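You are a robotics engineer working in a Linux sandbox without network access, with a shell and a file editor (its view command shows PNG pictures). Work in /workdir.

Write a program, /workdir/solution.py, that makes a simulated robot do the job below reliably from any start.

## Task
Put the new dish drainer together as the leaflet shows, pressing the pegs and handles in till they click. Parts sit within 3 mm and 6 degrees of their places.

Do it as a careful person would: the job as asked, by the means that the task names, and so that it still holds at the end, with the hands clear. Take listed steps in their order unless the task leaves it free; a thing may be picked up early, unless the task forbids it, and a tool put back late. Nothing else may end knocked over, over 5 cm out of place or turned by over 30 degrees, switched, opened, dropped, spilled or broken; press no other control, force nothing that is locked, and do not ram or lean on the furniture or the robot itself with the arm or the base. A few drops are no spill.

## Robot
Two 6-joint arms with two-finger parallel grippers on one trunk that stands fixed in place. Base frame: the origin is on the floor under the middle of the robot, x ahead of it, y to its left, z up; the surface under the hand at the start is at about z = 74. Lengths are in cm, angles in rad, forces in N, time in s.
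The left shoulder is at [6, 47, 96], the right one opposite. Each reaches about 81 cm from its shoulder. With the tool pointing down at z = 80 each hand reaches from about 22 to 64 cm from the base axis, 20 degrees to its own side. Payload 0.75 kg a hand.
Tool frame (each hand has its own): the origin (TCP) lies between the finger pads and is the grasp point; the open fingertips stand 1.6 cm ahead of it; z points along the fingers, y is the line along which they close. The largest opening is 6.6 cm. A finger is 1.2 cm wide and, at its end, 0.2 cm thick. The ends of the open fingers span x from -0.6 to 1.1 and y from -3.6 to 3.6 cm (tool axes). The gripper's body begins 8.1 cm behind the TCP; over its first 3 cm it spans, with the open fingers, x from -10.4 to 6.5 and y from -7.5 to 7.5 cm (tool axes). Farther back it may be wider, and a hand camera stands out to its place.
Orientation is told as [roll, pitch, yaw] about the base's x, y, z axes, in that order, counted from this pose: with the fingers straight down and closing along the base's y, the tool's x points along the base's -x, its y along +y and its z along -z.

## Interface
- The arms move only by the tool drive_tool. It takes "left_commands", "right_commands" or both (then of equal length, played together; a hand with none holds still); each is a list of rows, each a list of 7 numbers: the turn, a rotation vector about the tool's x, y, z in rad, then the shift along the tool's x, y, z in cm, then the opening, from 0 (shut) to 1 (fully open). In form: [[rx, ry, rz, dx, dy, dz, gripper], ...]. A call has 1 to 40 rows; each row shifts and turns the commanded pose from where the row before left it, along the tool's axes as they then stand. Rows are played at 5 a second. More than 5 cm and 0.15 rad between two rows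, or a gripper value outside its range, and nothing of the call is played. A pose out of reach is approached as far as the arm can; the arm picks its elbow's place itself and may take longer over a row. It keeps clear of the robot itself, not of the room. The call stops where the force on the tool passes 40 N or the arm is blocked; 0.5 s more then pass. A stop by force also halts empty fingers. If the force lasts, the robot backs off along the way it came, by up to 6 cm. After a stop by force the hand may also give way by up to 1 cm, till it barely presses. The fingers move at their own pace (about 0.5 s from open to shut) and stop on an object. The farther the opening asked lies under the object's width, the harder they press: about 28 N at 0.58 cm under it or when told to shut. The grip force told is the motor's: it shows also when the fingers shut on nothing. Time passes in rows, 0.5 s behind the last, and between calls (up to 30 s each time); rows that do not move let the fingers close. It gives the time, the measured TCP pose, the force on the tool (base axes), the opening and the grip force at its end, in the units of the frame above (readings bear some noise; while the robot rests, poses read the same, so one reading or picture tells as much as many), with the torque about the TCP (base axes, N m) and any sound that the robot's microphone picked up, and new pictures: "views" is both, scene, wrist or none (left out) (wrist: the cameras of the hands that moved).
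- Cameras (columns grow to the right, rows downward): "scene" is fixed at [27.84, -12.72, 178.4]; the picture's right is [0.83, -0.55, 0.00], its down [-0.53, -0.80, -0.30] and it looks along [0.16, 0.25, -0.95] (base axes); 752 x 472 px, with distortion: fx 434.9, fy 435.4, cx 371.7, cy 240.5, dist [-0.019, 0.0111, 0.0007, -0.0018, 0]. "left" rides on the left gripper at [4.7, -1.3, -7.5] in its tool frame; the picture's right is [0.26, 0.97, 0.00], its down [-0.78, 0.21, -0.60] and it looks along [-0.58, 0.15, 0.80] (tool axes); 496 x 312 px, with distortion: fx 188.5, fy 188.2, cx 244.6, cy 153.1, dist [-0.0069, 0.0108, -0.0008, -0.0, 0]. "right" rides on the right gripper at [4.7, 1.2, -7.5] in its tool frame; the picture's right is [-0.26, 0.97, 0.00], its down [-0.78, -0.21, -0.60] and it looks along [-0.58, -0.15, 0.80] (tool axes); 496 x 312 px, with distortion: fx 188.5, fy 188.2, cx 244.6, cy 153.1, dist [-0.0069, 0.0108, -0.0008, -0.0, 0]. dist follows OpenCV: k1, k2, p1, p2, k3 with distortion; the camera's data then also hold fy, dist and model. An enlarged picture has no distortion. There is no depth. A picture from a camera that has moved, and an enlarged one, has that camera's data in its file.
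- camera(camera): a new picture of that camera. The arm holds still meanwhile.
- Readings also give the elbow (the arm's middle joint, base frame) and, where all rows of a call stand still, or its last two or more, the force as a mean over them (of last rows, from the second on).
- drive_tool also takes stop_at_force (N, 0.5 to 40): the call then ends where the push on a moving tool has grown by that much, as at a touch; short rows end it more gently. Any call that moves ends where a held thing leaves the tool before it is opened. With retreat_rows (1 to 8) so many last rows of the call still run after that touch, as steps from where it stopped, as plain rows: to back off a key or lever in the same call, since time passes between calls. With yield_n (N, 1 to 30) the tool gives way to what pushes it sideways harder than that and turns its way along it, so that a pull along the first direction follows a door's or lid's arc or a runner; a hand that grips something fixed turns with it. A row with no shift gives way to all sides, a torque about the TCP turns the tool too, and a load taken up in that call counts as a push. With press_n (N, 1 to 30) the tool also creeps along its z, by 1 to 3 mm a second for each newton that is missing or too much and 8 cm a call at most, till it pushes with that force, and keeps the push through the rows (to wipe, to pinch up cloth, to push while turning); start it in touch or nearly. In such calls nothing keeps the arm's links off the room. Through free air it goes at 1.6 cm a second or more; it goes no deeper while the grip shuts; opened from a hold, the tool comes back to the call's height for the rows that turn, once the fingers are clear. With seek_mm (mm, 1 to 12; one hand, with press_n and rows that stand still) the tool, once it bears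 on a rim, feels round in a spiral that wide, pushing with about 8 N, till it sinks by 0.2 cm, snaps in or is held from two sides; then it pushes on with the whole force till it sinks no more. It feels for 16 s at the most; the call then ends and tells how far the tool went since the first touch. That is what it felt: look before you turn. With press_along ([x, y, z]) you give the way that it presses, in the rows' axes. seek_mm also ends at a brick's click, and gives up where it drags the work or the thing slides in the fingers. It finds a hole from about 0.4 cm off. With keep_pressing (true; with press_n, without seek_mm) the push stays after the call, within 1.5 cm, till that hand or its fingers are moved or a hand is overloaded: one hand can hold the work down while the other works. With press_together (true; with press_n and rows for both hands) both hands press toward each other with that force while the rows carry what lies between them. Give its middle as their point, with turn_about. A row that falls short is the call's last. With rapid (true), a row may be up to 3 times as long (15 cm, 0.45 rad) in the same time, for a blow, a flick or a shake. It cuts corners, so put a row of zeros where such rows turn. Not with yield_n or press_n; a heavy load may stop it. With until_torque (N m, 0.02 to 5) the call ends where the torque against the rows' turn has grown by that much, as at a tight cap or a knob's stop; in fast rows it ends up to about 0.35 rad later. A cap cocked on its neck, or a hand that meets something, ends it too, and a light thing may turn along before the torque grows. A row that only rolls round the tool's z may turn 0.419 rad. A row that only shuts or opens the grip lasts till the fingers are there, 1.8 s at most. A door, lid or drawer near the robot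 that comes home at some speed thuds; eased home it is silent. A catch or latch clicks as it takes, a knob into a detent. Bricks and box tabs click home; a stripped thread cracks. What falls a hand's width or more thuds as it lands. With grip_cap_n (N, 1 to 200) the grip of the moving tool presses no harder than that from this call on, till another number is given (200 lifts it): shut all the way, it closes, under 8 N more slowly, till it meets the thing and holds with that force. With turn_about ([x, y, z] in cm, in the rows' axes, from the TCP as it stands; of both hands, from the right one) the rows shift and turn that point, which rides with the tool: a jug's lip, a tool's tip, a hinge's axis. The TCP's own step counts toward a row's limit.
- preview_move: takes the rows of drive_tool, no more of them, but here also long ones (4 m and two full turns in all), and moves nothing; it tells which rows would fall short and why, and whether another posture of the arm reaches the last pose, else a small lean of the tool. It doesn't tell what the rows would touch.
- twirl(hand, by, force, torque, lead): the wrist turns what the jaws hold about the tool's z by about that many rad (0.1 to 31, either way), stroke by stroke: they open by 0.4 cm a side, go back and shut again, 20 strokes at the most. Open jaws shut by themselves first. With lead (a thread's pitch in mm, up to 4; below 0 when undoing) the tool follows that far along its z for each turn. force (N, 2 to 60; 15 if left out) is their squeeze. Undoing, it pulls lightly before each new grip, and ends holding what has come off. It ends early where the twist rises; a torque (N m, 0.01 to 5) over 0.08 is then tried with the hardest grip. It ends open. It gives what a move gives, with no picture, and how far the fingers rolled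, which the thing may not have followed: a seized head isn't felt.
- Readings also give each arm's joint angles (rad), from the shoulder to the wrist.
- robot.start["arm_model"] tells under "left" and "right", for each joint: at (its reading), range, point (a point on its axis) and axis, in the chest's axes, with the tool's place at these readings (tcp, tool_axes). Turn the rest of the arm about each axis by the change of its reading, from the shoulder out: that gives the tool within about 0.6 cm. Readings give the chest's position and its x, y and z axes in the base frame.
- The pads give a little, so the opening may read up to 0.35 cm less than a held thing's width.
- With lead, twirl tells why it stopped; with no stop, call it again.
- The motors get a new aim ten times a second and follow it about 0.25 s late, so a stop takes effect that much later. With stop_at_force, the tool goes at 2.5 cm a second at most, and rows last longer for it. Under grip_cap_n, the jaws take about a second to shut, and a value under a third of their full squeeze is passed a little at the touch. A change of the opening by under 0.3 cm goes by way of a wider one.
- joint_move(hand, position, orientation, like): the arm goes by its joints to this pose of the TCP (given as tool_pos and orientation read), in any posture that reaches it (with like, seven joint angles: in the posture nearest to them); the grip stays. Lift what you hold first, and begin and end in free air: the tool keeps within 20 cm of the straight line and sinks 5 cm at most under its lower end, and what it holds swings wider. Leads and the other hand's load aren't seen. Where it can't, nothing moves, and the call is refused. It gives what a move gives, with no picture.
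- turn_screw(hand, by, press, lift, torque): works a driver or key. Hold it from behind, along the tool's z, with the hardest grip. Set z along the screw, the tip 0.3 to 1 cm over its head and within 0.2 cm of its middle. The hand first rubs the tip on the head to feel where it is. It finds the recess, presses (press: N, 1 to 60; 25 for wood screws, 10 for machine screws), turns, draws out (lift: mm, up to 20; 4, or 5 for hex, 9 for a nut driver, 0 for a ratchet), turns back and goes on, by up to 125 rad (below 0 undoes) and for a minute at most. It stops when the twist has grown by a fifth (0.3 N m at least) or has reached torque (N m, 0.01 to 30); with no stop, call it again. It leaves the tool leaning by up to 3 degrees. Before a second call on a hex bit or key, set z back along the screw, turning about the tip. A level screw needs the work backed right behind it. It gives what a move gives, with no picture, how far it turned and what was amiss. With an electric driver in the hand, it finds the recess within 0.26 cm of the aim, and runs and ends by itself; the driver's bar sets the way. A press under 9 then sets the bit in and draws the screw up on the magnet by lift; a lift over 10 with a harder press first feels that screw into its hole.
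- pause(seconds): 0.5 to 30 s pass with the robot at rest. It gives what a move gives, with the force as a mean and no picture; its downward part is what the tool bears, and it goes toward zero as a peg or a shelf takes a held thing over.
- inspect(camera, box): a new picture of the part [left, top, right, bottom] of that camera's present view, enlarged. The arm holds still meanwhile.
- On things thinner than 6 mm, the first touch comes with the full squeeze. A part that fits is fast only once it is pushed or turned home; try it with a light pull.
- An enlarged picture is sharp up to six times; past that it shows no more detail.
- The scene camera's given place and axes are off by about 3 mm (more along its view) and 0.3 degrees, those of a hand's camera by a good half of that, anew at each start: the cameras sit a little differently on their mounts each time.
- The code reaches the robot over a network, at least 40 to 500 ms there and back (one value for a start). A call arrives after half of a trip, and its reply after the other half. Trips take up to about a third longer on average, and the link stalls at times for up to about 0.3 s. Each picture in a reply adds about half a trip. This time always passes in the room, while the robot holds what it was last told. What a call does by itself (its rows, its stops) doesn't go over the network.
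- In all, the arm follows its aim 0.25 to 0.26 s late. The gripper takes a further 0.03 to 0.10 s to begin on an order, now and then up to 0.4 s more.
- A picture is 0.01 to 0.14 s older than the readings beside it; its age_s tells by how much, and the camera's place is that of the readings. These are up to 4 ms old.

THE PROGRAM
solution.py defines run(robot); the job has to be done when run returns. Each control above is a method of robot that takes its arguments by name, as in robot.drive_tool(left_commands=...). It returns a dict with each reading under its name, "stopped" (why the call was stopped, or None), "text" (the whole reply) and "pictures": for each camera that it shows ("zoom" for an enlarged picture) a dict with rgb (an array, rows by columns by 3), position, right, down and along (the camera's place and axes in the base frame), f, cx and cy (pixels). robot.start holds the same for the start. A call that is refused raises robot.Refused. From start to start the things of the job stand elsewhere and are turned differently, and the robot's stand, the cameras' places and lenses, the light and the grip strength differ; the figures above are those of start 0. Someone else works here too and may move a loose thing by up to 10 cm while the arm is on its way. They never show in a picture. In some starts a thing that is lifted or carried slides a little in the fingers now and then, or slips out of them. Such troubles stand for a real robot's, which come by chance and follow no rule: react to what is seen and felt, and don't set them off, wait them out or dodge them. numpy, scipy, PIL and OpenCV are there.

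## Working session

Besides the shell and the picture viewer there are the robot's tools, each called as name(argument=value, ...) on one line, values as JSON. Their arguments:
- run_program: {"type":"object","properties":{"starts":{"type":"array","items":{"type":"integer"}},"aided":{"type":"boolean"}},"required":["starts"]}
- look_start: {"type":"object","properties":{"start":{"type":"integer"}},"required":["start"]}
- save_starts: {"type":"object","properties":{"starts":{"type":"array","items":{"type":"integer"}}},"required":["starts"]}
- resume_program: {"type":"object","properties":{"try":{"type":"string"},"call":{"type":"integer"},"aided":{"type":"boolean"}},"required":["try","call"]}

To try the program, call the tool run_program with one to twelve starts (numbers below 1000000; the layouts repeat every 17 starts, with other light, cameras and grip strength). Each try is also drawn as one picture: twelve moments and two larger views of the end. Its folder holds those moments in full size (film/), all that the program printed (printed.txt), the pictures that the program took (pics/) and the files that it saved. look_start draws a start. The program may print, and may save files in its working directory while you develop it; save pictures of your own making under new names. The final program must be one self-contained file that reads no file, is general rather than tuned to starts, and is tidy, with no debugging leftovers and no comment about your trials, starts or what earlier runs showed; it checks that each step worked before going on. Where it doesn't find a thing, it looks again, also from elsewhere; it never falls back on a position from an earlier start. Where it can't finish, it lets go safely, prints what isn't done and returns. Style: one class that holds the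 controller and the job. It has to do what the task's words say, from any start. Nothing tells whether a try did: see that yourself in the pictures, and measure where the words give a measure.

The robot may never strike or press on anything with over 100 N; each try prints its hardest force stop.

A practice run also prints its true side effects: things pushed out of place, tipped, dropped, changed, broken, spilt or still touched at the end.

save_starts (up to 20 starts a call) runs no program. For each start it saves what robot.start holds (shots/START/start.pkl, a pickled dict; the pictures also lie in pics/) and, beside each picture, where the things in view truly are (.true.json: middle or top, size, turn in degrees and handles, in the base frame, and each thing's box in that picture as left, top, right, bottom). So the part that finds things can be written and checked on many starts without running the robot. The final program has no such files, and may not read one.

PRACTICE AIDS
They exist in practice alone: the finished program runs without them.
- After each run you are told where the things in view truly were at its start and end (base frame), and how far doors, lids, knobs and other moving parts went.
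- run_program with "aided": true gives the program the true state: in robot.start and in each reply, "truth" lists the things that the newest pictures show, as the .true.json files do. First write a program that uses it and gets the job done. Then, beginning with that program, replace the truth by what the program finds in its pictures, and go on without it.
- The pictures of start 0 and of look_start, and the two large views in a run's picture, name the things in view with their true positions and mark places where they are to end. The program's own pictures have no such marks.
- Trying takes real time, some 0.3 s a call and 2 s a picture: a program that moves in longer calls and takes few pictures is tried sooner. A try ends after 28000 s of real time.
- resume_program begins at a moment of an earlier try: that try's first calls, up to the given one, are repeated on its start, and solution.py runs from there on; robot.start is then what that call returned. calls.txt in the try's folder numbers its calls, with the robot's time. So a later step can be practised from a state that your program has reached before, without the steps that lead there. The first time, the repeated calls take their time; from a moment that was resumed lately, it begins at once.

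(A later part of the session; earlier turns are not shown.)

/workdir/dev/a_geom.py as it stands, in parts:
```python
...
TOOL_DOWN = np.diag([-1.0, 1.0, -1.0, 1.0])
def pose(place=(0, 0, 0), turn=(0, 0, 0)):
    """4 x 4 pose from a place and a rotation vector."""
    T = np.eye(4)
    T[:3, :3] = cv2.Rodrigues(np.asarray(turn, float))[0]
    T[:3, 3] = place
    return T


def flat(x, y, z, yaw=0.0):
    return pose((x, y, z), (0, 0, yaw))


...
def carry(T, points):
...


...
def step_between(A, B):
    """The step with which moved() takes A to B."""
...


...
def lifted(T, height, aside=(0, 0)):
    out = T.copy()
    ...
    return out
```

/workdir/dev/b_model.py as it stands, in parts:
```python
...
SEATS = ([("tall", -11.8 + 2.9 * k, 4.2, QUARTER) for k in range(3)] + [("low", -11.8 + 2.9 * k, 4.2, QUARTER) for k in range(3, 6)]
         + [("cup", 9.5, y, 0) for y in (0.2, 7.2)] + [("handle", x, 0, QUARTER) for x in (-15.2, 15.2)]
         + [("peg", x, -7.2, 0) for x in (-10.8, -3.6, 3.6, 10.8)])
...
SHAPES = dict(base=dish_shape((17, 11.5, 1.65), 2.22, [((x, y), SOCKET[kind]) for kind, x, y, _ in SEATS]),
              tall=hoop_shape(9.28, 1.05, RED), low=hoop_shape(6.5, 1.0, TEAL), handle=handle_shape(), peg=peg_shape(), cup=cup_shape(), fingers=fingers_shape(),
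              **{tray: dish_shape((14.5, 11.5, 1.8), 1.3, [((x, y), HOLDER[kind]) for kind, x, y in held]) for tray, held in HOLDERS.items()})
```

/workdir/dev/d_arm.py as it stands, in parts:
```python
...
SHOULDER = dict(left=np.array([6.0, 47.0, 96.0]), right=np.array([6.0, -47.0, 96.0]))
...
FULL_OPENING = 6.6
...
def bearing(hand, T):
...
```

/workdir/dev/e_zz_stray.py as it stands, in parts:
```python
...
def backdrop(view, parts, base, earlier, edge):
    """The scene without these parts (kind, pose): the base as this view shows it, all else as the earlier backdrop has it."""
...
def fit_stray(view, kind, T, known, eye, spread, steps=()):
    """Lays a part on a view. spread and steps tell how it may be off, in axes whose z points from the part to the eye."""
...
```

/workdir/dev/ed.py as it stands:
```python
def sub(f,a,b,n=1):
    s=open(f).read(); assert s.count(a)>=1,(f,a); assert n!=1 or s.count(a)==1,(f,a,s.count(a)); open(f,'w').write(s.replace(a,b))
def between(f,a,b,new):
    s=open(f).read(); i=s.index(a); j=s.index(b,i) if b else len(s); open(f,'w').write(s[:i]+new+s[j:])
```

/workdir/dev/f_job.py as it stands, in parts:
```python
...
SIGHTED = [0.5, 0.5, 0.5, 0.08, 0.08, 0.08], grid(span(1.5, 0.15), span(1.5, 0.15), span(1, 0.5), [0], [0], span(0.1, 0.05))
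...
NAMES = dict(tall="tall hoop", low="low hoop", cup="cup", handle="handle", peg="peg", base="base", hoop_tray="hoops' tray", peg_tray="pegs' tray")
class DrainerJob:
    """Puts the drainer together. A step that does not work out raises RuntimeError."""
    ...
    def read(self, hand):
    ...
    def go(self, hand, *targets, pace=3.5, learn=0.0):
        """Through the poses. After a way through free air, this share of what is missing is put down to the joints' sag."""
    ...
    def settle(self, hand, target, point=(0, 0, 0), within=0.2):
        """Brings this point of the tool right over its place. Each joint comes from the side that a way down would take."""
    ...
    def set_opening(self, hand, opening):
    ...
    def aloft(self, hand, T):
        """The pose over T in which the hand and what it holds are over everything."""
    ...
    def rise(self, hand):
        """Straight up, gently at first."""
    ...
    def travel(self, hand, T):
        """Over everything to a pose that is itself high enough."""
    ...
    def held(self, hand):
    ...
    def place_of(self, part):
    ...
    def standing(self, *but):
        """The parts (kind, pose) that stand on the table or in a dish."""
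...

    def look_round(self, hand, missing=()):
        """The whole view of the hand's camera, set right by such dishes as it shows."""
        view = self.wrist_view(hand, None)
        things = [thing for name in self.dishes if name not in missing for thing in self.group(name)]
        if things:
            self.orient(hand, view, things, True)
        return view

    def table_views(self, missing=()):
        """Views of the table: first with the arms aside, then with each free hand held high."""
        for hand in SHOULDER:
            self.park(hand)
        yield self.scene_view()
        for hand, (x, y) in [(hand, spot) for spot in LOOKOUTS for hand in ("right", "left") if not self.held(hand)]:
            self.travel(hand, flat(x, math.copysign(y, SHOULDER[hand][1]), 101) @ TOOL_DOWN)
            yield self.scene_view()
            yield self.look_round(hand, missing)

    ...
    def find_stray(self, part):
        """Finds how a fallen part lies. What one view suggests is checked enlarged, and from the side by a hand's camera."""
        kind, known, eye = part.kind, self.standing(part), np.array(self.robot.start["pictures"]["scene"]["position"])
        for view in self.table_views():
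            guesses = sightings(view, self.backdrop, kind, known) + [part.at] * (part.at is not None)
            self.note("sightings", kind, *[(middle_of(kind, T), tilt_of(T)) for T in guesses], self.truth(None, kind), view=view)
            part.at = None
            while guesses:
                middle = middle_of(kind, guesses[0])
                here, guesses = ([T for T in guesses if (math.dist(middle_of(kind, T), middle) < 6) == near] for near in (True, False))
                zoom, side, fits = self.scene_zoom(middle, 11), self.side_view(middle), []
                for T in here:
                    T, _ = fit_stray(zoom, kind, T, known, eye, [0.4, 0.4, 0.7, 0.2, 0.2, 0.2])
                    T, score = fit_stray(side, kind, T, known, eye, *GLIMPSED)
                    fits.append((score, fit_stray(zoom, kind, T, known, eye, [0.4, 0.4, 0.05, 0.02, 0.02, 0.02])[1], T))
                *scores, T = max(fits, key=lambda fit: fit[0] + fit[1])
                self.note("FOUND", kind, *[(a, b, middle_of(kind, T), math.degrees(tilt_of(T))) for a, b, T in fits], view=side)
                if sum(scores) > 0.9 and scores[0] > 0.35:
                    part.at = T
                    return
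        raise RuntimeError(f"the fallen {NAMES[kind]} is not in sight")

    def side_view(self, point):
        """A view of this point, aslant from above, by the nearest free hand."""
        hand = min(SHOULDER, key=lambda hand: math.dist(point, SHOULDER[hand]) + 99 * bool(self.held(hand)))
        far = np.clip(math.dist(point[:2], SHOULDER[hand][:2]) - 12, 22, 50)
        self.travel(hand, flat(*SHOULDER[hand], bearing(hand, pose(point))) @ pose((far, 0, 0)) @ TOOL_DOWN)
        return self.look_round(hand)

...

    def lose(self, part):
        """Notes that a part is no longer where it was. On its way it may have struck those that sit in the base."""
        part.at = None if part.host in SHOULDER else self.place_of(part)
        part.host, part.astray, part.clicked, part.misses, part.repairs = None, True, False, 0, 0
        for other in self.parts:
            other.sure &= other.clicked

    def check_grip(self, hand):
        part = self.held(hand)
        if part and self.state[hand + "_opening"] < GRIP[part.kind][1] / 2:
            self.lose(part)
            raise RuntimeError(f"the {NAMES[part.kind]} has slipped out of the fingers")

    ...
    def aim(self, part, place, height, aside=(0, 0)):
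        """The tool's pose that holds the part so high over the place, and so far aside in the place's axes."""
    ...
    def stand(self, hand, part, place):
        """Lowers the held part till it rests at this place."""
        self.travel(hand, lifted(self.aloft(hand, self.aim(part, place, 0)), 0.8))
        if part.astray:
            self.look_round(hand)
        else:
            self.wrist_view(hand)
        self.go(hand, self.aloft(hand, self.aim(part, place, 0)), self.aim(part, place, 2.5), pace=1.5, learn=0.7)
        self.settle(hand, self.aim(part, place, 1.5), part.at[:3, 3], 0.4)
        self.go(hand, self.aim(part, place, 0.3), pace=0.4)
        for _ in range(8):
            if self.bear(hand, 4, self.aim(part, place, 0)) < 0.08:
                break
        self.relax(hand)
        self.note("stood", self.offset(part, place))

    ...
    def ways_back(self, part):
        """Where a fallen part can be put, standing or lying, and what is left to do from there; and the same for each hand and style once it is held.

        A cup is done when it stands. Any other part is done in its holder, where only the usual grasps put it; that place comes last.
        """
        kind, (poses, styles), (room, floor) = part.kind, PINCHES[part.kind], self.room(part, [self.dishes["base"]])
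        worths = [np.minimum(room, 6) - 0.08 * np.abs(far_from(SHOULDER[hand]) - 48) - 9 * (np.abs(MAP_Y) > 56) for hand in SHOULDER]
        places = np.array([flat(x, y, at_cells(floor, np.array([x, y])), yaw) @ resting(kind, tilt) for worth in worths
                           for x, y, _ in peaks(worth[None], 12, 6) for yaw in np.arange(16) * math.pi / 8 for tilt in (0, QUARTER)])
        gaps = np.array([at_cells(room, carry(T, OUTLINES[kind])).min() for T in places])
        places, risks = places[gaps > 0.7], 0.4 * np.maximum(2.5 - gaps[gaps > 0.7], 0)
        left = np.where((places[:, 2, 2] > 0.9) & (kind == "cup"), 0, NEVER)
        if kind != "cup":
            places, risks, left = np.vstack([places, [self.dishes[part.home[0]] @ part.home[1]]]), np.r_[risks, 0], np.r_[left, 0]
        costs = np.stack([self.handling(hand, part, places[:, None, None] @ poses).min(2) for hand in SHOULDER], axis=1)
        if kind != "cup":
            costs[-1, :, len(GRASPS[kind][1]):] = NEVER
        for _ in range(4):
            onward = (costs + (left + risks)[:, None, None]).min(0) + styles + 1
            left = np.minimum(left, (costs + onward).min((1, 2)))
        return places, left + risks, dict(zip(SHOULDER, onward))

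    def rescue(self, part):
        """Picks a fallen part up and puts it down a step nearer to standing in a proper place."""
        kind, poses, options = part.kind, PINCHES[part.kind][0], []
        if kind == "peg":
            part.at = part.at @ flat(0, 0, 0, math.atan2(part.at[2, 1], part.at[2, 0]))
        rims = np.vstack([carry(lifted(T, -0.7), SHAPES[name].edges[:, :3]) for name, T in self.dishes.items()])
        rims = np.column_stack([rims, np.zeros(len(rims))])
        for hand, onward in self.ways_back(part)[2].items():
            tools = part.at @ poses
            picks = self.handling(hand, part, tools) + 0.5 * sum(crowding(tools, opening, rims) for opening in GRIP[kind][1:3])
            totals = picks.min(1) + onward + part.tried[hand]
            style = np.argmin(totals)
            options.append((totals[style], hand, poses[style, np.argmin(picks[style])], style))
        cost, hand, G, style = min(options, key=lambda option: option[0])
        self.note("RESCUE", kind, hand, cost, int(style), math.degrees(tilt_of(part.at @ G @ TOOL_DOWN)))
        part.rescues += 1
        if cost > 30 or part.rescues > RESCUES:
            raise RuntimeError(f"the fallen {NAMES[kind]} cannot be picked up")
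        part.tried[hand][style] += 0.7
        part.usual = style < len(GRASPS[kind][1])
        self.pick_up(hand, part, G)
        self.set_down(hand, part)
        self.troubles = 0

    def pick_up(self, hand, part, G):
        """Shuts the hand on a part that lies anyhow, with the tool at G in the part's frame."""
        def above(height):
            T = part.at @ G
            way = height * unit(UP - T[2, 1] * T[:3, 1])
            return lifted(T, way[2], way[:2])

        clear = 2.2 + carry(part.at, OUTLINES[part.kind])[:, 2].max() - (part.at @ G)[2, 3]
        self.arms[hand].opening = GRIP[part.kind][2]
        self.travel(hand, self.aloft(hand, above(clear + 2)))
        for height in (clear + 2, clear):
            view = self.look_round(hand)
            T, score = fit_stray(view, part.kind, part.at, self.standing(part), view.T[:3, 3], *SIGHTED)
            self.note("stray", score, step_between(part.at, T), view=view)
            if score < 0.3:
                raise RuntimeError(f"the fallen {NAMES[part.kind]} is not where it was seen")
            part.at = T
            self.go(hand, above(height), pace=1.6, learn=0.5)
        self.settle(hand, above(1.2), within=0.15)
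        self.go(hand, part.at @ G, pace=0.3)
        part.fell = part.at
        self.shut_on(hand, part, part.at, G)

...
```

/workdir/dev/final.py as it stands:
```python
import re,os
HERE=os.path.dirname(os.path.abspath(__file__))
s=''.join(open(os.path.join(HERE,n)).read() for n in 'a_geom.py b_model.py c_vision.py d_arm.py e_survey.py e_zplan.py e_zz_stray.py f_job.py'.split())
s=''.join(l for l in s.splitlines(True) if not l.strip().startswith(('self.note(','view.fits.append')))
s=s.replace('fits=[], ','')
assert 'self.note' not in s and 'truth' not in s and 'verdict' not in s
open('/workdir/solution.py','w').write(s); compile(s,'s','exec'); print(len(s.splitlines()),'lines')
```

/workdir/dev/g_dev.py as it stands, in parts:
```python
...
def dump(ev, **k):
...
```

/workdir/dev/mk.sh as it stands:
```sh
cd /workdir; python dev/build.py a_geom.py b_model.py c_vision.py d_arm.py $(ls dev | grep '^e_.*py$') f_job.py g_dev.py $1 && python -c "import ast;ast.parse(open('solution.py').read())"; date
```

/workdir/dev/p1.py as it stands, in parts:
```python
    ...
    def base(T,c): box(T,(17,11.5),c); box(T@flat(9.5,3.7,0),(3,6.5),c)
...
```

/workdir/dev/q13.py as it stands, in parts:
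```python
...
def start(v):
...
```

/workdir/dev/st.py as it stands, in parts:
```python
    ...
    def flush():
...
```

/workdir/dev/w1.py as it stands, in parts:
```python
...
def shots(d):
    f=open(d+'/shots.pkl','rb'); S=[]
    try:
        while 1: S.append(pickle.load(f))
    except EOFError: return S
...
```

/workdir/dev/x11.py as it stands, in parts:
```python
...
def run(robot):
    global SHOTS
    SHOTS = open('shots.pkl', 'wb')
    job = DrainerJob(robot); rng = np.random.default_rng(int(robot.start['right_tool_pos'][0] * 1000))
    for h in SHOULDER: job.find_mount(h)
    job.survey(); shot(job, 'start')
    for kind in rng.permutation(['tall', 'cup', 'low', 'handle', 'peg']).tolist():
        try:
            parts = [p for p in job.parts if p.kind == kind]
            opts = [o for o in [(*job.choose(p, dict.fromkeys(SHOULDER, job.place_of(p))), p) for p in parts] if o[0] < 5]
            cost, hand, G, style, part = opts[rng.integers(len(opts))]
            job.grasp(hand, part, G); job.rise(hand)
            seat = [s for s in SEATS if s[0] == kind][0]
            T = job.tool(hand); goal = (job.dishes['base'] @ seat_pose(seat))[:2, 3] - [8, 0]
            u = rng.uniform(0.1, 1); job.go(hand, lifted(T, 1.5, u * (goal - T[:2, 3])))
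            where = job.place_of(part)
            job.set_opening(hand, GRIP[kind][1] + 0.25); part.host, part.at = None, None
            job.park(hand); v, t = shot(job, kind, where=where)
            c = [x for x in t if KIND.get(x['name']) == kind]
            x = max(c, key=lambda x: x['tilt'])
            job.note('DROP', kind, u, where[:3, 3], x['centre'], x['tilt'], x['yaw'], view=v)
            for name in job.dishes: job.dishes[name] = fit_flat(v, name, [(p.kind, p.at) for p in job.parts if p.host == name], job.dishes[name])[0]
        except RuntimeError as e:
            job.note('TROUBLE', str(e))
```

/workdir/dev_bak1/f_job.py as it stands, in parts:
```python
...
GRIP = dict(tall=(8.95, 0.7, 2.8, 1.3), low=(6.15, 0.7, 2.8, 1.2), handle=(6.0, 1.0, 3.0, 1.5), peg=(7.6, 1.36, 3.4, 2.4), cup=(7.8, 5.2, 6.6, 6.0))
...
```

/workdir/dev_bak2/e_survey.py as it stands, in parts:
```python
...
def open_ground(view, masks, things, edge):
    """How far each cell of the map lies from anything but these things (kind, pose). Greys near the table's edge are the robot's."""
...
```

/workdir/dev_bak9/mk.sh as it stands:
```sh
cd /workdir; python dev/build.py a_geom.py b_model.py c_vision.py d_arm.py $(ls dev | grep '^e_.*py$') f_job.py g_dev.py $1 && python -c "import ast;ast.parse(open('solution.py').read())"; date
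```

```bash
cd /workdir/dev; python - <<'E'
from ed import *
f='f_job.py'
between(f,'''    def lose(self, part):''','''    def check_grip''','''    def lose(self, part):
        """Notes that a part is no longer where it was, unless its catch holds it. On its way it may have struck those that sit in the base."""
        part.misses = 0
        if part.clicked:
            part.host, part.at = "base", part.goal
            return
        part.host, part.at, part.astray = None, None if part.host in SHOULDER else self.place_of(part), True
        for other in self.parts:
            if not other.clicked:
                other.sure, other.repairs = False, 0

''')
sub(f,'''self.travel(hand, lifted(self.aloft(hand, self.aim(part, place, 0)), 0.8))''','''self.travel(hand, self.aloft(hand, self.aim(part, place, 0)))''')
sub(f,'''carry(lifted(T, -0.7), SHAPES''','''carry(lifted(T, -0.85), SHAPES''')
sub(f,'''np.column_stack([rims, np.zeros(len(rims))])''','''np.column_stack([rims, np.full(len(rims), 0.15)])''')
sub(f,'''        self.travel(hand, flat(*SHOULDER[hand], bearing(hand, pose(point))) @ pose((far, 0, 0)) @ TOOL_DOWN)
''','''        self.look_out(hand, flat(*SHOULDER[hand], bearing(hand, pose(point))) @ pose((far, 0, 0)))
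''')
sub(f,'''SHOULDER[hand][:2]) - 12, 22, 50)''','''SHOULDER[hand][:2]) - 9, 22, 50)''')
sub(f,'''            self.travel(hand, flat(x, math.copysign(y, SHOULDER[hand][1]), 101) @ TOOL_DOWN)
''','''            self.look_out(hand, flat(x, math.copysign(y, SHOULDER[hand][1]), 101))
''')
sub(f,'''    def look_round(self''','''    def look_out(self, hand, frame):
        """Holds the empty hand wide open at the origin of this level frame."""
        self.rise(hand)
        self.arms[hand].opening = FULL_OPENING
        self.travel(hand, frame @ TOOL_DOWN)

    def look_round(self''')
between(f,'''        self.arms[hand].opening = GRIP[part.kind][2]
        self.travel(hand, self.aloft''','''        self.go(hand, part.at @ G, pace=0.3)''','''        self.arms[hand].opening = GRIP[part.kind][2]
        self.travel(hand, self.aloft(hand, above(clear + 2)))
        self.sight_stray(hand, part)
        self.go(hand, self.aloft(hand, above(clear + 2)), above(clear + 2), pace=1.6, learn=0.5)
        self.sight_stray(hand, part)
        self.settle(hand, above(clear), within=0.3)
        self.settle(hand, above(1.2), within=0.15)
''')
sub(f,'''    def pick_up(self''','''    def sight_stray(self, hand, part):
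        view = self.look_round(hand)
        T, score = fit_stray(view, part.kind, part.at, self.standing(part), view.T[:3, 3], *SIGHTED)
        self.note("stray", score, step_between(part.at, T), view=view)
        if score < 0.3:
            raise RuntimeError(f"the fallen {NAMES[part.kind]} is not where it was seen")
        part.at = T

    def pick_up(self''')
sub(f,'''        places, risks = places[gaps > 0.7], 0.4 * np.maximum(2.5 - gaps[gaps > 0.7], 0)
''','''        places, risks = (values[gaps >= min(0.7, gaps.max())] for values in (places, 0.4 * np.maximum(2.5 - gaps, 0)))
''')
E
cat > x12.py <<'E'
RNG = [None]; ARM = {}; DROPPED = set(); CHANCE = [0.75]; ONCE = [True]
_shut = DrainerJob.shut_on
def shut_on(self, hand, part, P, G):
    from_base = part.host == 'base'
    _shut(self, hand, part, P, G); ARM.pop(hand, None)
    if not part.astray and not from_base and (part.kind if ONCE[0] else id(part)) not in DROPPED and RNG[0].random() < CHANCE[0]:
        ARM[hand] = int(RNG[0].integers(6, 50))
DrainerJob.shut_on = shut_on
_drive = DrainerJob.drive
def drive(self, hand, aims):
    part = self.held(hand)
    if hand in ARM and part and not part.touched:
        if len(aims) > ARM[hand] or (ARM[hand] < 40 and aims[-1][2, 3] - self.read(hand)[2, 3] < -4):
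            n = ARM.pop(hand); n = max(1, n % len(aims)); DROPPED.add(part.kind if ONCE[0] else id(part))
            _drive(self, hand, aims[:n]); self.note('DROP', part.kind, self.place_of(part)[:3, 3])
            self.set_opening(hand, GRIP[part.kind][1] + 0.25); self.set_opening(hand, 0)
            aims = aims[n:]
        else: ARM[hand] -= len(aims)
    return _drive(self, hand, aims)
DrainerJob.drive = drive
def pack(v): return dict(png=cv2.imencode('.png', v.rgb.astype(np.uint8))[1], T=v.T.copy(), f=v.f, centre=v.centre, hidden=np.packbits(v.hidden))
def keep(**k): pickle.dump(k, SHOTS); SHOTS.flush()
_n1 = DrainerJob.note
def note(self, *a, view=None, **k):
    if a[0] in ('sightings', 'FOUND', 'stray'):
        keep(tag=a[0], view=pack(view), zoom=pack(LAST_ZOOM[0]) if a[0] == 'FOUND' else None, truth=TRUTH[0], dishes=dict(self.dishes), edge=self.edge, parts=[(p.kind, p.host, p.at, p.astray) for p in self.parts], args=a[1:],
             back=self.backdrop and a[0] == 'sightings' and (self.backdrop.channels[:3].astype(np.float16), self.backdrop.table, self.backdrop.warp))
    _n1(self, *a, view=view, **k)
DrainerJob.note = note
LAST_ZOOM = [None]
_sz = DrainerJob.scene_zoom
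def scene_zoom(self, *a):
    LAST_ZOOM[0] = _sz(self, *a); return LAST_ZOOM[0]
DrainerJob.scene_zoom = scene_zoom
_wb = DrainerJob.ways_back
def ways_back(self, part):
    keep(tag='ways', dishes=dict(self.dishes), edge=self.edge, parts=[{k: v for k, v in vars(p).items()} for p in self.parts], k=[p is part for p in self.parts].index(True), open_ground=self.open_ground.astype(np.float16), bare_table=self.bare_table.astype(np.float16), skews={h: a.skew for h, a in self.arms.items()})
    return _wb(self, part)
DrainerJob.ways_back = ways_back
def run(robot):
    global SHOTS
    SHOTS = open('shots.pkl', 'wb')
    RNG[0] = rng = np.random.default_rng(int(abs(robot.start['right_tool_pos'][0]) * 1000))
    if ONCE[0]: SEATS[:] = [SEATS[k] for k in (rng.integers(0, 3), rng.integers(3, 6), rng.integers(6, 8), rng.integers(8, 10), rng.integers(10, 14))]
    DrainerJob(robot).run()
E
cd /workdir; python dev/final.py; python dev/lint.py; sh dev/mk.sh x12.py
```

```text
2057 lines
unused globals {'_'}
unused methods {'__init__'}
unread attrs set()
unknown attrs set()
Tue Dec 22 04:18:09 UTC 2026
```

run_program(starts=[92,93], aided=true)

```text
start 92: the program ran to its end; ended at 586 s after 225 calls; force stops 0; side effects: none; picture: runs/037_start92/film.png
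truly, at the start (base frame, cm): drainer base middle [54.2, 14.2, 75.2], turned -89.0 degrees; tall plate hoop middle [59.2, 51.9, 79.1], turned -94.0 degrees; tall plate hoop middle [44.7, 46.0, 79.1], turned -94.0 degrees; tall plate hoop middle [58.2, 38.0, 79.1], turned -94.0 degrees; low plate hoop middle [45.3, 53.0, 77.7], turned -94.0 degrees; low plate hoop middle [58.7, 44.9, 77.7], turned -94.0 degrees; low plate hoop middle [44.2, 39.0, 77.7], turned -94.0 degrees; cutlery cup middle [38.3, -33.6, 78.7], turned 113.0 degrees; cutlery cup middle [35.0, 6.0, 78.7], turned 37.0 degrees; tumbler peg middle [40.0, -9.0, 79.1], turned 90.0 degrees; tumbler peg middle [40.0, -14.0, 79.1], turned 90.0 degrees; tumbler peg middle [40.0, -19.0, 79.1], turned 90.0 degrees; tumbler peg middle [40.0, -24.0, 79.1], turned 90.0 degrees; drainer handle middle [56.5, -18.5, 77.6], turned -90.0 degrees; drainer handle middle [56.5, -24.5, 77.6], turned -90.0 degrees; peg packing tray middle [50.5, -16.5, 74.8], turned -90.0 degrees
truly, at the end (base frame, cm): drainer base middle [39.8, 13.1, 75.2], turned -91.0 degrees; tall plate hoop middle [59.2, 51.9, 79.1], turned -94.0 degrees; tall plate hoop middle [44.2, 24.8, 79.2], turned -91.0 degrees; tall plate hoop middle [58.2, 38.0, 79.1], turned -94.0 degrees; low plate hoop middle [45.3, 53.0, 77.7], turned -94.0 degrees; low plate hoop middle [58.7, 44.9, 77.7], turned -94.0 degrees; low plate hoop middle [59.1, 21.4, 74.5], turned -92.0 degrees; cutlery cup middle [38.3, -33.6, 78.7], turned 113.0 degrees; cutlery cup middle [46.7, -42.0, 78.7], turned 2.0 degrees; tumbler peg middle [40.0, -9.0, 79.1], turned 90.0 degrees; tumbler peg middle [40.0, -14.0, 79.1], turned 90.0 degrees; tumbler peg middle [40.0,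 -19.0, 79.1], turned 90.0 degrees; tumbler peg middle [40.0, -24.0, 79.1], turned 90.0 degrees; drainer handle middle [56.5, -18.5, 77.6], turned -90.0 degrees; drainer handle middle [56.5, -24.5, 77.6], turned -90.0 degrees
the cup has slipped out of the fingers
the low hoop has slipped out of the fingers
the fallen low hoop cannot be picked up
the fallen low hoop cannot be picked up
the fallen low hoop cannot be picked up
the fallen low hoop cannot be picked up
the fallen low hoop cannot be picked up
the fallen low hoop cannot be picked up
Not done: a low hoop does not sit in its socket; a tall hoop does not sit in its socket; a low hoop does not sit in its socket; a tall hoop does not sit in its socket; a low hoop does not sit in its socket; a tall hoop does not sit in its socket; a handle does not sit in its socket; a handle does not sit in its socket; a peg does not sit in its socket; a peg does not sit in its socket; a peg does not sit in its socket; a peg does not sit in its socket; a cup does not sit in its socket; a cup does not sit in its socket

start 93: the program ran to its end; ended at 1199 s after 461 calls; force stops 0; side effects: none; picture: runs/037_start93/film.png
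truly, at the start (base frame, cm): drainer base middle [48.6, 10.2, 75.2], turned 157.0 degrees; tall plate hoop middle [57.7, 48.3, 79.1], turned -88.0 degrees; tall plate hoop middle [43.9, 40.9, 79.1], turned -88.0 degrees; tall plate hoop middle [58.1, 34.3, 79.1], turned -88.0 degrees; low plate hoop middle [43.7, 47.9, 77.7], turned -88.0 degrees; low plate hoop middle [57.9, 41.3, 77.7], turned -88.0 degrees; low plate hoop middle [44.1, 33.9, 77.7], turned -88.0 degrees; cutlery cup middle [47.0, -24.5, 79.1], turned 180.0 degrees; cutlery cup middle [53.1, -39.2, 78.7], turned -65.0 degrees; tumbler peg middle [40.0, -14.0, 79.1], turned 90.0 degrees; tumbler peg middle [40.0, -19.0, 79.1], turned 90.0 degrees; tumbler peg middle [40.0, -24.0, 79.1], turned 90.0 degrees; tumbler peg middle [40.0, -29.0, 79.1], turned 90.0 degrees; drainer handle middle [56.5, -23.5, 77.6], turned -90.0 degrees; drainer handle middle [56.5, -29.5, 77.6], turned -90.0 degrees; peg packing tray middle [50.5, -21.5, 74.8], turned -90.0 degrees
truly, at the end (base frame, cm): drainer base middle [39.9, 10.3, 75.2], turned -100.0 degrees; tall plate hoop middle [46.2, 21.1, 79.2], turned -101.0 degrees; tall plate hoop middle [43.7, 42.6, 79.1], turned 87.0 degrees; tall plate hoop middle [57.4, 35.1, 79.1], turned -93.0 degrees; low plate hoop middle [44.1, 49.7, 77.7], turned -92.0 degrees; low plate hoop middle [57.7, 42.1, 77.7], turned -93.0 degrees; low plate hoop middle [44.0, 9.7, 77.8], turned -101.0 degrees; cutlery cup middle [47.7, -23.0, 79.1], turned 180.0 degrees; cutlery cup middle [45.2, -0.4, 79.2], turned -11.0 degrees; tumbler peg middle [40.3, -14.0, 79.1], turned 89.0 degrees; tumbler peg middle [40.3, -19.0, 79.1], turned 89.0 degrees; tumbler peg middle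 [40.2, -24.0, 79.1], turned 89.0 degrees; tumbler peg middle [40.7, -20.6, 75.2], turned -65.0 degrees; drainer handle middle [37.1, -4.7, 77.7], turned -101.0 degrees; drainer handle middle [56.7, -29.8, 77.6], turned 90.0 degrees
the tall hoop has slipped out of the fingers
the handle has slipped out of the fingers
the peg has slipped out of the fingers
the fallen peg cannot be picked up
the fallen peg cannot be picked up
the fallen peg cannot be picked up
the fallen peg cannot be picked up
the fallen peg cannot be picked up
Not done: a low hoop does not sit in its socket; a tall hoop does not sit in its socket; a low hoop does not sit in its socket; a tall hoop does not sit in its socket; a low hoop does not sit in its socket; a tall hoop does not sit in its socket; a handle does not sit in its socket; a peg does not sit in its socket; a peg does not sit in its socket; a peg does not sit in its socket; a peg does not sit in its socket; a cup does not sit in its socket; a cup does not sit in its socket
```

```bash
cd /workdir; for s in 92 93; do echo == $s; grep -E "DROP|sightings|FOUND|RESCUE|SET|stray|TROUBLE|stood| grip" runs/037_start$s/log.txt | cut -c1-420 | head -44; done
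```

```text
== 92
41/14 grip 5.10 22.40 
45/17 DROP cup [36.39  2.65 86.44] 
52/21 TROUBLE the cup has slipped out of the fingers 
58/25 sightings cup ([36.29  2.61 78.99] 0.10) ([37.17  3.06 79.74] 0.56) ([36.61  2.44 79.53] 0.24) ([36.33  2.82 79.56] 0.36) ([36.61  2.49 79.54] 0.27) ([36.26  2.89 79.57] 0.22) TRUE [38.3, -33.6, 78.7] t0 [36.0, 2.2, 78.7] t0 #4
74/28 FOUND cup (0.83 0.80 [36.42  2.31 78.64] 0.62) (0.34 0.29 [37.26  3.26 79.04] 12.22) (0.42 0.11 [36.08  2.16 79.18] 2.40) (0.35 0.14 [35.78  2.58 79.75] 51.41) (0.33 0.05 [36.24  1.86 79.69] 7.27) (0.35 0.18 [35.82  2.59 79.52] 6.95) #6
74/28 RESCUE cup left 1.03 0 0.62 
90/30 stray 0.83 [-0.34 0.39 0.21 | 0.6 1.8 -1.0] #8
94/32 stray 0.84 [0.05 -0.02 -0.07 | 0.2 -0.1 0.1] #10
105/36 grip 5.13 22.10 
109/39 SET cup 0.00 0.00 [36.   9.5 73.9] 0.00 0.51 
132/48 stood [0.01 0.31 0.16 | 0.6 -0.0 -0.3] 
171/63 grip 5.11 21.90 
191/73 stood [0.06 -0.07 0.14 | -0.1 -0.2 0.2] 
261/100 grip 0.69 22.00 
310/129 grip 0.66 21.60 
316/132 DROP low [44.34 14.13 84.93] 
320/136 TROUBLE the low hoop has slipped out of the fingers 
326/141 sightings low ([44.01 11.22 75.12] 1.47) ([44.07 11.06 75.14] 1.85) ([43.7  13.06 77.44] 0.08) ([43.98 12.79 77.49] 0.46) ([43.59 10.54 76.41] 1.15) TRUE [45.3, 53.0, 77.7] t0 [58.7, 44.9, 77.7] t0 [43.3, 10.2, 76.2] t94 #30
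340/144 FOUND low (0.76 0.54 [43.67 10.76 76.28] 101.30) (0.76 0.54 [43.65 10.77 76.34] 101.47) (0.56 0.02 [43.94 13.08 76.91] 6.90) (0.38 0.32 [43.36 12.02 79.43] 30.16) (0.70 0.46 [43.58 10.68 76.02] 100.46) #32
340/144 RESCUE low left 9.53 47 11.52 
355/146 stray 0.70 [-0.10 0.15 -0.65 | -0.9 1.1 -0.7] #34
360/148 stray 0.85 [0.08 -0.04 -0.04 | -7.8 -1.0 0.3] #36
371/152 grip 0.67 22.40 
374/155 SET low 6.26 5.97 [59.5  18.43 74.6 ] 90.00 0.87 
399/163 stood [0.04 -0.11 0.10 | -0.1 -0.1 0.1] 
414/172 sightings low ([59.38 21.46 75.06] 1.72) ([58.44 20.7  76.89] 0.76) ([58.97 18.49 77.53] 0.24) ([59.47 21.6  74.6 ] 1.57) TRUE [45.3, 53.0, 77.7] t0 [58.7, 44.9, 77.7] t0 [59.1, 21.4, 74.5] t92 #39
429/175 FOUND low (0.92 0.73 [59.8  21.47 73.93] 96.64) (0.65 0.25 [58.91 21.66 74.99] 74.42) (0.68 0.08 [59.41 19.24 75.47] 14.72) (0.92 0.73 [59.81 21.47 73.92] 96.61) #41
429/175 RESCUE low left 10003.61 67 140.75 
429/175 TROUBLE the fallen low hoop cannot be picked up 
443/180 sightings low ([59.38 21.46 75.06] 1.72) ([58.44 20.7  76.9 ] 0.76) ([58.96 18.49 77.53] 0.24) ([59.81 21.47 73.92] 1.69) TRUE [45.3, 53.0, 77.7] t0 [58.7, 44.9, 77.7] t0 [59.1, 21.4, 74.5] t92 #43
458/183 FOUND low (0.91 0.73 [59.8  21.48 73.95] 97.19) (0.65 0.25 [58.91 21.66 74.98] 74.36) (0.69 0.08 [59.42 19.24 75.47] 14.71) (0.92 0.73 [59.81 21.48 73.92] 97.07) #45
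458/183 RESCUE low left 10003.60 67 141.21 
458/183 TROUBLE the fallen low hoop cannot be picked up 
472/188 sightings low ([59.38 21.46 75.05] 1.72) ([58.44 20.7  76.89] 0.76) ([58.93 18.49 77.52] 0.24) ([59.81 21.48 73.92] 1.69) TRUE [45.3, 53.0, 77.7] t0 [58.7, 44.9, 77.7] t0 [59.1, 21.4, 74.5] t92 #47
487/191 FOUND low (0.91 0.73 [59.8  21.48 73.93] 96.86) (0.64 0.24 [58.85 21.67 75.05] 73.64) (0.68 0.08 [59.42 19.24 75.46] 14.75) (0.91 0.74 [59.81 21.47 73.9 ] 96.56) #49
487/191 RESCUE low left 10003.60 67 140.69 
487/191 TROUBLE the fallen low hoop cannot be picked up 
501/196 sightings low ([59.27 21.39 75.15] 1.70) ([58.44 20.7  76.89] 0.76) ([58.97 18.49 77.53] 0.24) ([59.81 21.47 73.9 ] 1.69) TRUE [45.3, 53.0, 77.7] t0 [58.7, 44.9, 77.7] t0 [59.1, 21.4, 74.5] t92 #51
516/199 FOUND low (0.91 0.73 [59.8  21.48 73.94] 96.89) (0.64 0.24 [58.86 21.67 75.03] 73.70) (0.68 0.07 [59.42 19.23 75.44] 14.82) (0.91 0.73 [59.82 21.47 73.91] 96.71) #53
516/199 RESCUE low left 10003.60 67 140.84 
516/199 TROUBLE the fallen low hoop cannot be picked up 
529/204 sightings low ([59.27 21.39 75.16] 1.70) ([58.44 20.7  76.9 ] 0.76) ([59.38 18.49 77.47] 0.24) ([59.82 21.47 73.91] 1.69) TRUE [45.3, 53.0, 77.7] t0 [58.7, 44.9, 77.7] t0 [59.1, 21.4, 74.5] t92 #55
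545/207 FOUND low (0.92 0.73 [59.81 21.48 73.95] 96.93) (0.64 0.25 [58.85 21.67 75.07] 73.56) (0.56 0.18 [59.97 19.26 75.65] 10.90) (0.92 0.74 [59.82 21.48 73.92] 96.65) #57
545/207 RESCUE low left 10003.61 67 140.79 
== 93
95/30 grip 0.66 33.70 
101/33 DROP tall [46.5  21.25 85.38] 
105/37 TROUBLE the tall hoop has slipped out of the fingers 
110/42 sightings tall ([46.05 17.63 75.07] 1.60) ([45.89 17.47 75.56] 1.79) ([46.11 17.32 74.95] 1.53) ([46.16 17.71 76.31] 1.28) ([45.15 17.53 77.23] 1.00) TRUE [57.8, 49.2, 79.1] t0 [45.5, 17.2, 76.1] t90 [57.2, 35.2, 79.1] t0 #7
130/45 FOUND tall (0.78 0.62 [45.63 17.33 76.11] 91.62) (0.29 0.11 [45.78 17.09 77.03] 76.69) (0.33 0.22 [46.07 16.78 76.35] 89.65) (0.25 0.12 [46.18 17.74 76.27] 80.48) (0.27 0.04 [44.73 17.44 76.94] 39.90) #9
130/45 RESCUE tall left 5.78 52 29.04 
145/47 stray 0.84 [0.03 -0.01 -0.15 | 3.0 -0.1 -0.3] #11
150/49 stray 0.77 [0.02 0.02 -0.14 | -1.0 0.7 0.4] #13
160/53 grip 0.65 32.80 
163/56 SET tall 2.34 1.90 [62. 24. 74.] 0.00 63.99 
191/65 stood [-0.20 0.23 -0.37 | 0.3 0.1 0.1] 
206/74 sightings tall ([61.63 22.8  78.68] 0.01) ([60.91 21.09 78.38] 0.54) ([63.58 25.02 75.43] 1.86) ([62.55 24.27 78.52] 0.49) ([63.77 25.45 76.29] 1.42) ([61.98 23.7  78.47] 0.00) TRUE [57.8, 49.2, 79.1] t0 [61.5, 22.8, 78.7] t0 [57.2, 35.2, 79.1] t0 #16
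220/77 FOUND tall (0.92 0.84 [61.72 22.75 78.39] 0.42) (0.33 0.21 [61.76 21.6  77.02] 17.17) (0.19 0.23 [64.01 25.55 74.18] 107.76) (0.18 0.23 [62.51 24.28 78.5 ] 26.50) (0.22 0.21 [63.89 25.58 76.09] 81.14) (0.91 0.80 [61.27 22.95 79.02] 1.69) #18
220/77 RESCUE tall left 2.08 5 13.75 
233/79 stray 0.93 [-0.08 0.00 0.15 | -0.2 -0.8 -0.1] #20
236/81 stray 0.94 [-0.00 0.02 -0.01 | -0.0 -0.9 0.1] #22
249/87 grip 0.66 32.90 
252/90 SET tall 0.03 0.00 [43.64 42.63 74.4 ] 0.00 13.68 
317/118 grip 0.67 33.30 
360/144 grip 0.60 33.10 
421/176 grip 5.08 33.00 
475/206 grip 0.86 32.70 
485/211 DROP handle [38.07 -5.17 78.9 ] 
489/215 TROUBLE the handle has slipped out of the fingers 
498/220 sightings handle ([38.27 -1.21 75.1 ] 1.66) ([38.11 -1.31 76.23] 1.25) ([38.23 -0.79 75.04] 1.55) ([38.03 -0.76 76.35] 1.08) TRUE [56.8, -23.7, 77.6] t0 [37.7, -0.9, 76.2] t91 #61
513/223 FOUND handle (0.92 0.84 [38.32 -1.02 75.5 ] 88.87) (0.92 0.83 [38.33 -1.01 75.45] 88.45) (0.38 0.27 [37.95 -0.37 76.53] 90.03) (0.42 0.22 [38.26 -0.4  75.5 ] 73.13) #63
513/223 RESCUE handle right 17.43 52 3.51 
527/225 stray 0.66 [-0.17 -0.37 0.52 | -1.9 1.9 0.6] #65
531/227 stray 0.75 [-0.07 0.07 0.12 | 0.2 1.1 -0.1] #67
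541/231 grip 0.89 33.50 
544/234 SET handle 3.31 3.29 [ 50.5  -54.95  74.63] 90.00 0.44 
565/241 stood [-0.16 0.27 0.03 | 0.0 -0.0 -0.3] 
579/249 sightings handle ([ 50.62 -51.47  75.65] 1.43) ([ 50.83 -51.44  75.13] 1.87) ([ 50.77 -50.92  74.94] 1.44) ([ 50.2  -50.18  76.75] 0.93) ([ 50.66 -51.97  74.63] 1.57) TRUE [56.8, -23.7, 77.6] t0 [50.3, -51.6, 74.6] t91 #70
595/252 FOUND handle (0.75 0.51 [ 51.16 -51.86  73.98] 94.48) (0.44 0.28 [ 50.59 -50.88  75.21] 94.86) (0.36 0.30 [ 50.81 -50.92  74.58] 85.69) (0.32 0.20 [ 49.96 -50.08  76.65] 46.73) (0.58 0.53 [ 51.04 -51.89  74.23] 93.34) #72
595/252 RESCUE handle right 6.64 13 5.70 
609/254 stray 0.91 [-0.24 0.20 0.35 | 1.9 3.3 0.5] #74
613/256 stray 0.80 [-0.10 0.53 0.00 | 0.3 -0.1 -0.3] #76
623/260 grip 0.86 33.10 
626/263 SET handle 3.29 3.29 [ 50.5  -54.95  74.63] 90.00 0.56 
646/271 stood [-0.00 -0.12 -0.02 | -0.1 0.1 0.3] 
661/279 sightings handle ([ 50.49 -52.58  74.91] 1.45) ([ 50.5  -51.76  74.87] 1.44) ([ 49.86 -51.4   77.25] 0.51) ([ 49.95 -51.    76.71] 0.92) ([ 50.5  -52.02  74.63] 1.57) TRUE [56.8, -23.7, 77.6] t0 [50.0, -52.4, 74.6] t91 #79
677/282 FOUND handle (0.80 0.52 [ 50.9  -53.02  74.1 ] 92.58) (0.36 0.29 [ 50.63 -52.07  74.57] 85.98) (0.29 0.08 [ 49.8  -51.41  77.12] 49.70) (0.34 0.35 [ 50.4  -52.02  75.01] 81.17) (0.63 0.52 [ 50.97 -53.03  73.93] 91.75) #81
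677/282 RESCUE handle right 5.21 17 30.34 
690/284 stray 0.67 [-0.53 0.16 -0.02 | 0.3 0.8 1.1] #83
```

```bash
cd /workdir; grep -E "DROP|sightings|FOUND|RESCUE|SET|stray|TROUBLE|stood| grip| hand " runs/037_start93/log.txt | awk -F/ '$1>500' | cut -c1-230 | head -90
```

```text
513/223 hand base 0.64 [0.06 -0.54 0.10 | -1.3 0.4 -3.1] #62
513/223 FOUND handle (0.92 0.84 [38.32 -1.02 75.5 ] 88.87) (0.92 0.83 [38.33 -1.01 75.45] 88.45) (0.38 0.27 [37.95 -0.37 76.53] 90.03) (0.42 0.22 [38.26 -0.4  75.5 ] 73.13) #63
513/223 RESCUE handle right 17.43 52 3.51 
527/225 hand base 0.61 [0.22 -0.39 0.16 | -1.2 0.4 -3.2] #64
527/225 stray 0.66 [-0.17 -0.37 0.52 | -1.9 1.9 0.6] #65
531/227 hand base 0.53 [0.20 -0.37 0.01 | -1.5 0.8 -2.9] #66
531/227 stray 0.75 [-0.07 0.07 0.12 | 0.2 1.1 -0.1] #67
541/231 grip 0.89 33.50 
544/234 SET handle 3.31 3.29 [ 50.5  -54.95  74.63] 90.00 0.44 
554/236 hand base 0.71 [0.31 0.04 0.03 | -1.0 0.1 -3.2] #68
565/241 stood [-0.16 0.27 0.03 | 0.0 -0.0 -0.3] 
579/249 sightings handle ([ 50.62 -51.47  75.65] 1.43) ([ 50.83 -51.44  75.13] 1.87) ([ 50.77 -50.92  74.94] 1.44) ([ 50.2  -50.18  76.75] 0.93) ([ 50.66 -51.97  74.63] 1.57) TRUE [56.8, -23.7, 77.6] t0 [50.3, -51.6, 74.6] t91 #70
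595/252 hand base 0.59 [0.34 0.05 0.04 | -1.2 0.1 -3.3] #71
595/252 FOUND handle (0.75 0.51 [ 51.16 -51.86  73.98] 94.48) (0.44 0.28 [ 50.59 -50.88  75.21] 94.86) (0.36 0.30 [ 50.81 -50.92  74.58] 85.69) (0.32 0.20 [ 49.96 -50.08  76.65] 46.73) (0.58 0.53 [ 51.04 -51.89  74.23] 93.34) #72
595/252 RESCUE handle right 6.64 13 5.70 
609/254 hand base 0.55 [0.53 0.20 -0.02 | -0.9 0.2 -3.0] #73
609/254 stray 0.91 [-0.24 0.20 0.35 | 1.9 3.3 0.5] #74
613/256 hand base 0.53 [0.40 0.82 0.02 | -1.3 -0.1 -3.1] #75
613/256 stray 0.80 [-0.10 0.53 0.00 | 0.3 -0.1 -0.3] #76
623/260 grip 0.86 33.10 
626/263 SET handle 3.29 3.29 [ 50.5  -54.95  74.63] 90.00 0.56 
633/265 hand base 0.00 [0.40 0.82 0.02 | -1.3 -0.1 -3.1] #77
646/271 stood [-0.00 -0.12 -0.02 | -0.1 0.1 0.3] 
661/279 sightings handle ([ 50.49 -52.58  74.91] 1.45) ([ 50.5  -51.76  74.87] 1.44) ([ 49.86 -51.4   77.25] 0.51) ([ 49.95 -51.    76.71] 0.92) ([ 50.5  -52.02  74.63] 1.57) TRUE [56.8, -23.7, 77.6] t0 [50.0, -52.4, 74.6] t91 #79
677/282 hand base 0.49 [0.30 -1.07 -0.04 | 1.0 -0.3 -3.2] #80
677/282 FOUND handle (0.80 0.52 [ 50.9  -53.02  74.1 ] 92.58) (0.36 0.29 [ 50.63 -52.07  74.57] 85.98) (0.29 0.08 [ 49.8  -51.41  77.12] 49.70) (0.34 0.35 [ 50.4  -52.02  75.01] 81.17) (0.63 0.52 [ 50.97 -53.03  73.93] 91.75) #81
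677/282 RESCUE handle right 5.21 17 30.34 
690/284 hand base 0.62 [0.54 -0.64 -0.03 | 1.4 -1.8 -2.4] #82
690/284 stray 0.67 [-0.53 0.16 -0.02 | 0.3 0.8 1.1] #83
694/286 hand base 0.00 [0.54 -0.64 -0.03 | 1.4 -1.8 -2.4] #84
694/286 stray 0.47 [-0.11 -0.49 0.29 | -1.0 -0.7 -0.5] #85
705/291 grip 0.84 32.60 
709/294 SET handle 1.73 1.16 [ 54. -47.  74.] 0.00 63.16 
722/296 hand base 0.00 [0.54 -0.64 -0.03 | 1.4 -1.8 -2.4] #86
744/304 stood [-0.06 -0.22 -0.32 | 1.1 -0.5 -1.1] 
762/313 sightings handle ([ 54.04 -46.6   77.33] 0.05) ([ 54.38 -47.27  77.  ] 0.82) ([ 54.   -46.87  77.29] 0.44) ([ 54.03 -47.06  77.01] 0.78) ([ 53.94 -47.22  76.94] 0.00) TRUE [56.8, -23.7, 77.6] t0 [53.6, -46.8, 77.2] t0 #88
778/316 hand base 0.55 [0.39 -0.80 -0.03 | 0.3 -0.8 -3.3] #89
778/316 FOUND handle (0.63 0.63 [ 54.21 -46.96  76.84] 2.86) (0.34 0.13 [ 54.19 -46.71  78.22] 39.82) (0.50 0.19 [ 53.94 -47.03  77.55] 11.99) (0.25 0.14 [ 54.08 -47.25  77.18] 23.18) (0.64 0.64 [ 54.03 -46.93  77.35] 2.67) #90
778/316 RESCUE handle right 1.86 0 10.71 
789/318 hand base 0.68 [0.48 -0.01 -0.03 | -0.2 0.6 -2.9] #91
789/318 stray 0.74 [0.12 0.08 -0.33 | -1.7 -1.3 0.2] #92
792/320 hand base 0.62 [0.52 0.21 -0.01 | -0.2 0.1 -2.4] #93
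792/320 stray 0.76 [0.19 0.08 -0.18 | -0.1 -0.6 0.3] #94
802/324 grip 0.87 33.20 
806/327 SET handle 0.02 0.00 [ 57.26 -29.72  74.42] 0.00 11.26 
813/329 hand peg_tray 0.71 [0.54 -0.14 0.13 | -0.7 0.3 -3.1] #95
817/331 hand peg_tray 0.66 [0.51 -0.12 0.15 | -0.7 0.3 -2.9] #96
820/333 hand peg_tray 0.63 [0.48 -0.11 0.14 | -0.7 0.3 -2.8] #97
824/336 hand peg_tray 0.61 [0.59 -0.10 0.17 | -0.7 0.3 -2.7] #98
829/339 hand peg_tray 0.61 [0.60 -0.11 0.18 | -0.7 0.3 -2.7] #99
850/347 hand base 0.63 [0.15 0.21 -0.23 | 2.6 0.7 -3.0] #101
853/349 hand base 0.64 [0.15 0.19 -0.23 | 2.6 0.7 -3.0] #102
857/351 hand base 0.65 [0.30 0.17 -0.19 | 2.3 1.2 -3.3] #104
859/353 hand base 0.65 [0.29 0.17 -0.20 | 2.4 1.2 -3.3] #105
871/356 hand base 0.69 [-0.08 -0.34 -0.05 | 0.0 1.1 -3.0] #107
874/358 hand base 0.68 [-0.10 -0.29 -0.06 | 0.0 1.2 -3.0] #108
883/360 hand peg_tray 0.80 [0.45 -0.21 0.20 | -0.4 0.1 -3.0] #110
885/362 hand peg_tray 0.79 [0.47 -0.22 0.17 | -0.4 0.2 -3.0] #111
891/365 grip 0.83 33.00 
898/369 hand base 0.65 [0.16 -0.22 0.17 | -1.0 -0.1 -3.4] #112
902/371 hand base 0.65 [0.10 -0.21 0.15 | -0.9 0.1 -3.3] #113
905/373 hand base 0.69 [0.11 -0.20 0.12 | -0.9 0.1 -3.3] #114
912/377 hand base 0.72 [0.12 -0.22 0.12 | -0.9 0.1 -3.1] #115
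914/379 hand base 0.71 [0.21 -0.24 0.11 | -1.0 -0.0 -3.1] #116
928/387 hand base 0.74 [0.30 -0.32 0.09 | -1.0 -0.1 -3.1] #117
934/390 hand peg_tray 0.81 [0.40 -0.35 0.17 | -1.2 0.7 -2.7] #119
936/392 hand peg_tray 0.82 [0.42 -0.36 0.17 | -1.1 0.7 -2.7] #120
942/395 grip 1.18 33.00 
947/398 DROP peg [ 38.32 -22.63  86.89] 
953/402 TROUBLE the peg has slipped out of the fingers 
960/406 sightings peg ([ 43.21 -18.68  78.99] 0.19) ([ 39.   -21.4   78.67] 0.53) ([ 39.74 -21.05  78.05] 0.76) ([ 43.19 -18.77  78.65] 0.38) ([ 39.09 -21.32  79.  ] 0.27) ([ 39.07 -21.4   78.68] 0.59) TRUE [40.3, -14.0, 79.1] t0 
978/409 hand base 0.62 [0.29 -0.68 0.13 | -0.9 0.6 -2.8] #123
978/409 FOUND peg (0.29 0.12 [ 43.26 -18.74  78.11] 24.41) (0.20 0.44 [ 39.03 -21.33  79.82] 19.16) (0.61 0.19 [ 40.06 -21.37  76.83] 44.00) (0.37 0.03 [ 42.8  -18.59  78.98] 43.77) (0.57 0.19 [ 39.57 -21.6   78.34] 13.71) (0.55 0
985/411 sightings peg ([ 43.18 -18.72  78.99] 0.20) ([ 39.   -21.4   78.67] 0.53) ([ 39.74 -21.04  78.05] 0.76) ([ 43.2  -18.78  78.65] 0.38) ([ 39.07 -21.32  79.  ] 0.26) ([ 39.05 -21.4   78.67] 0.58) TRUE [40.3, -14.0, 79.1] t0 
998/414 hand base 0.63 [0.30 -0.69 0.14 | -0.8 0.5 -2.8] #126
998/414 FOUND peg (0.31 0.13 [ 43.27 -18.77  78.04] 24.21) (0.53 0.15 [ 38.44 -20.99  80.92] 37.42) (0.65 0.20 [ 40.04 -21.34  77.01] 43.87) (0.41 0.03 [ 42.85 -18.63  78.83] 41.49) (0.58 0.22 [ 39.5  -21.66  77.72] 23.43) (0.59 0
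998/415 hand base 0.63 [0.27 -0.68 0.14 | -0.9 0.5 -2.8] #128
998/415 sightings peg ([ 41.47 -20.6   75.05] 1.68) ([ 41.3  -20.63  75.26] 1.57) ([ 41.17 -20.58  77.14] 1.05) ([ 39.58 -21.62  77.95] 0.74) ([ 40.92 -20.81  77.23] 1.01) ([ 38.87 -22.03  79.  ] 0.30) TRUE [40.3, -14.0, 79.1] t0 
1012/418 hand base 0.47 [-0.47 -0.53 0.04 | -1.4 -1.7 -2.6] #130
1012/418 FOUND peg (0.75 0.68 [ 41.24 -20.6   75.96] 96.83) (0.75 0.40 [ 41.52 -20.47  75.19] 94.60) (0.76 0.31 [ 41.12 -20.57  77.48] 76.40) (0.58 0.15 [ 39.54 -21.66  77.21] 47.71) (0.73 0.73 [ 41.16 -20.75  75.27] 83.17) (0.57 
1012/418 RESCUE peg right 10003.23 11 40.47 
1012/418 TROUBLE the fallen peg cannot be picked up 
1034/422 sightings peg ([ 43.18 -18.72  78.99] 0.20) ([ 39.   -21.4   78.67] 0.53) ([ 39.74 -21.04  78.05] 0.76) ([ 43.2  -18.78  78.65] 0.38) ([ 39.09 -21.31  79.  ] 0.27) ([ 39.05 -21.4   78.67] 0.58) ([ 41.16 -20.75  75.27] 1.4
1052/425 hand base 0.65 [0.20 -0.67 0.09 | -1.0 0.4 -2.8] #134
1052/425 FOUND peg (0.33 0.25 [ 43.2 -18.8  78.2] 25.57) (0.45 0.17 [ 38.45 -21.05  80.28] 42.59) (0.62 0.18 [ 40.05 -21.34  77.07] 41.93) (0.44 0.19 [ 43.25 -18.94  78.62] 19.04) (0.54 0.19 [ 39.6  -21.63  77.59] 11.77) (0.51 0.2
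1052/425 RESCUE peg right 10003.78 11 148.82 
1052/425 TROUBLE the fallen peg cannot be picked up 
1075/429 sightings peg ([ 43.3  -18.61  79.01] 0.18) ([ 39.   -21.41  78.67] 0.53) ([ 39.74 -21.04  78.05] 0.76) ([ 39.09 -21.32  79.  ] 0.27) ([ 38.67 -21.69  79.04] 0.28) ([ 39.06 -21.39  78.68] 0.59) ([ 41.43 -20.61  75.02] 1.6
1093/432 hand base 0.63 [0.26 -0.68 0.12 | -0.9 0.5 -2.8] #138
1093/432 FOUND peg (0.34 0.24 [ 43.41 -18.66  77.84] 24.68) (0.47 0.19 [ 38.5  -20.95  80.54] 41.21) (0.61 0.19 [ 40.02 -21.31  77.16] 44.36) (0.56 0.20 [ 39.55 -21.58  78.21] 13.60) (0.30 0.25 [ 38.88 -21.71  78.84] 13.67) (0.61 
```

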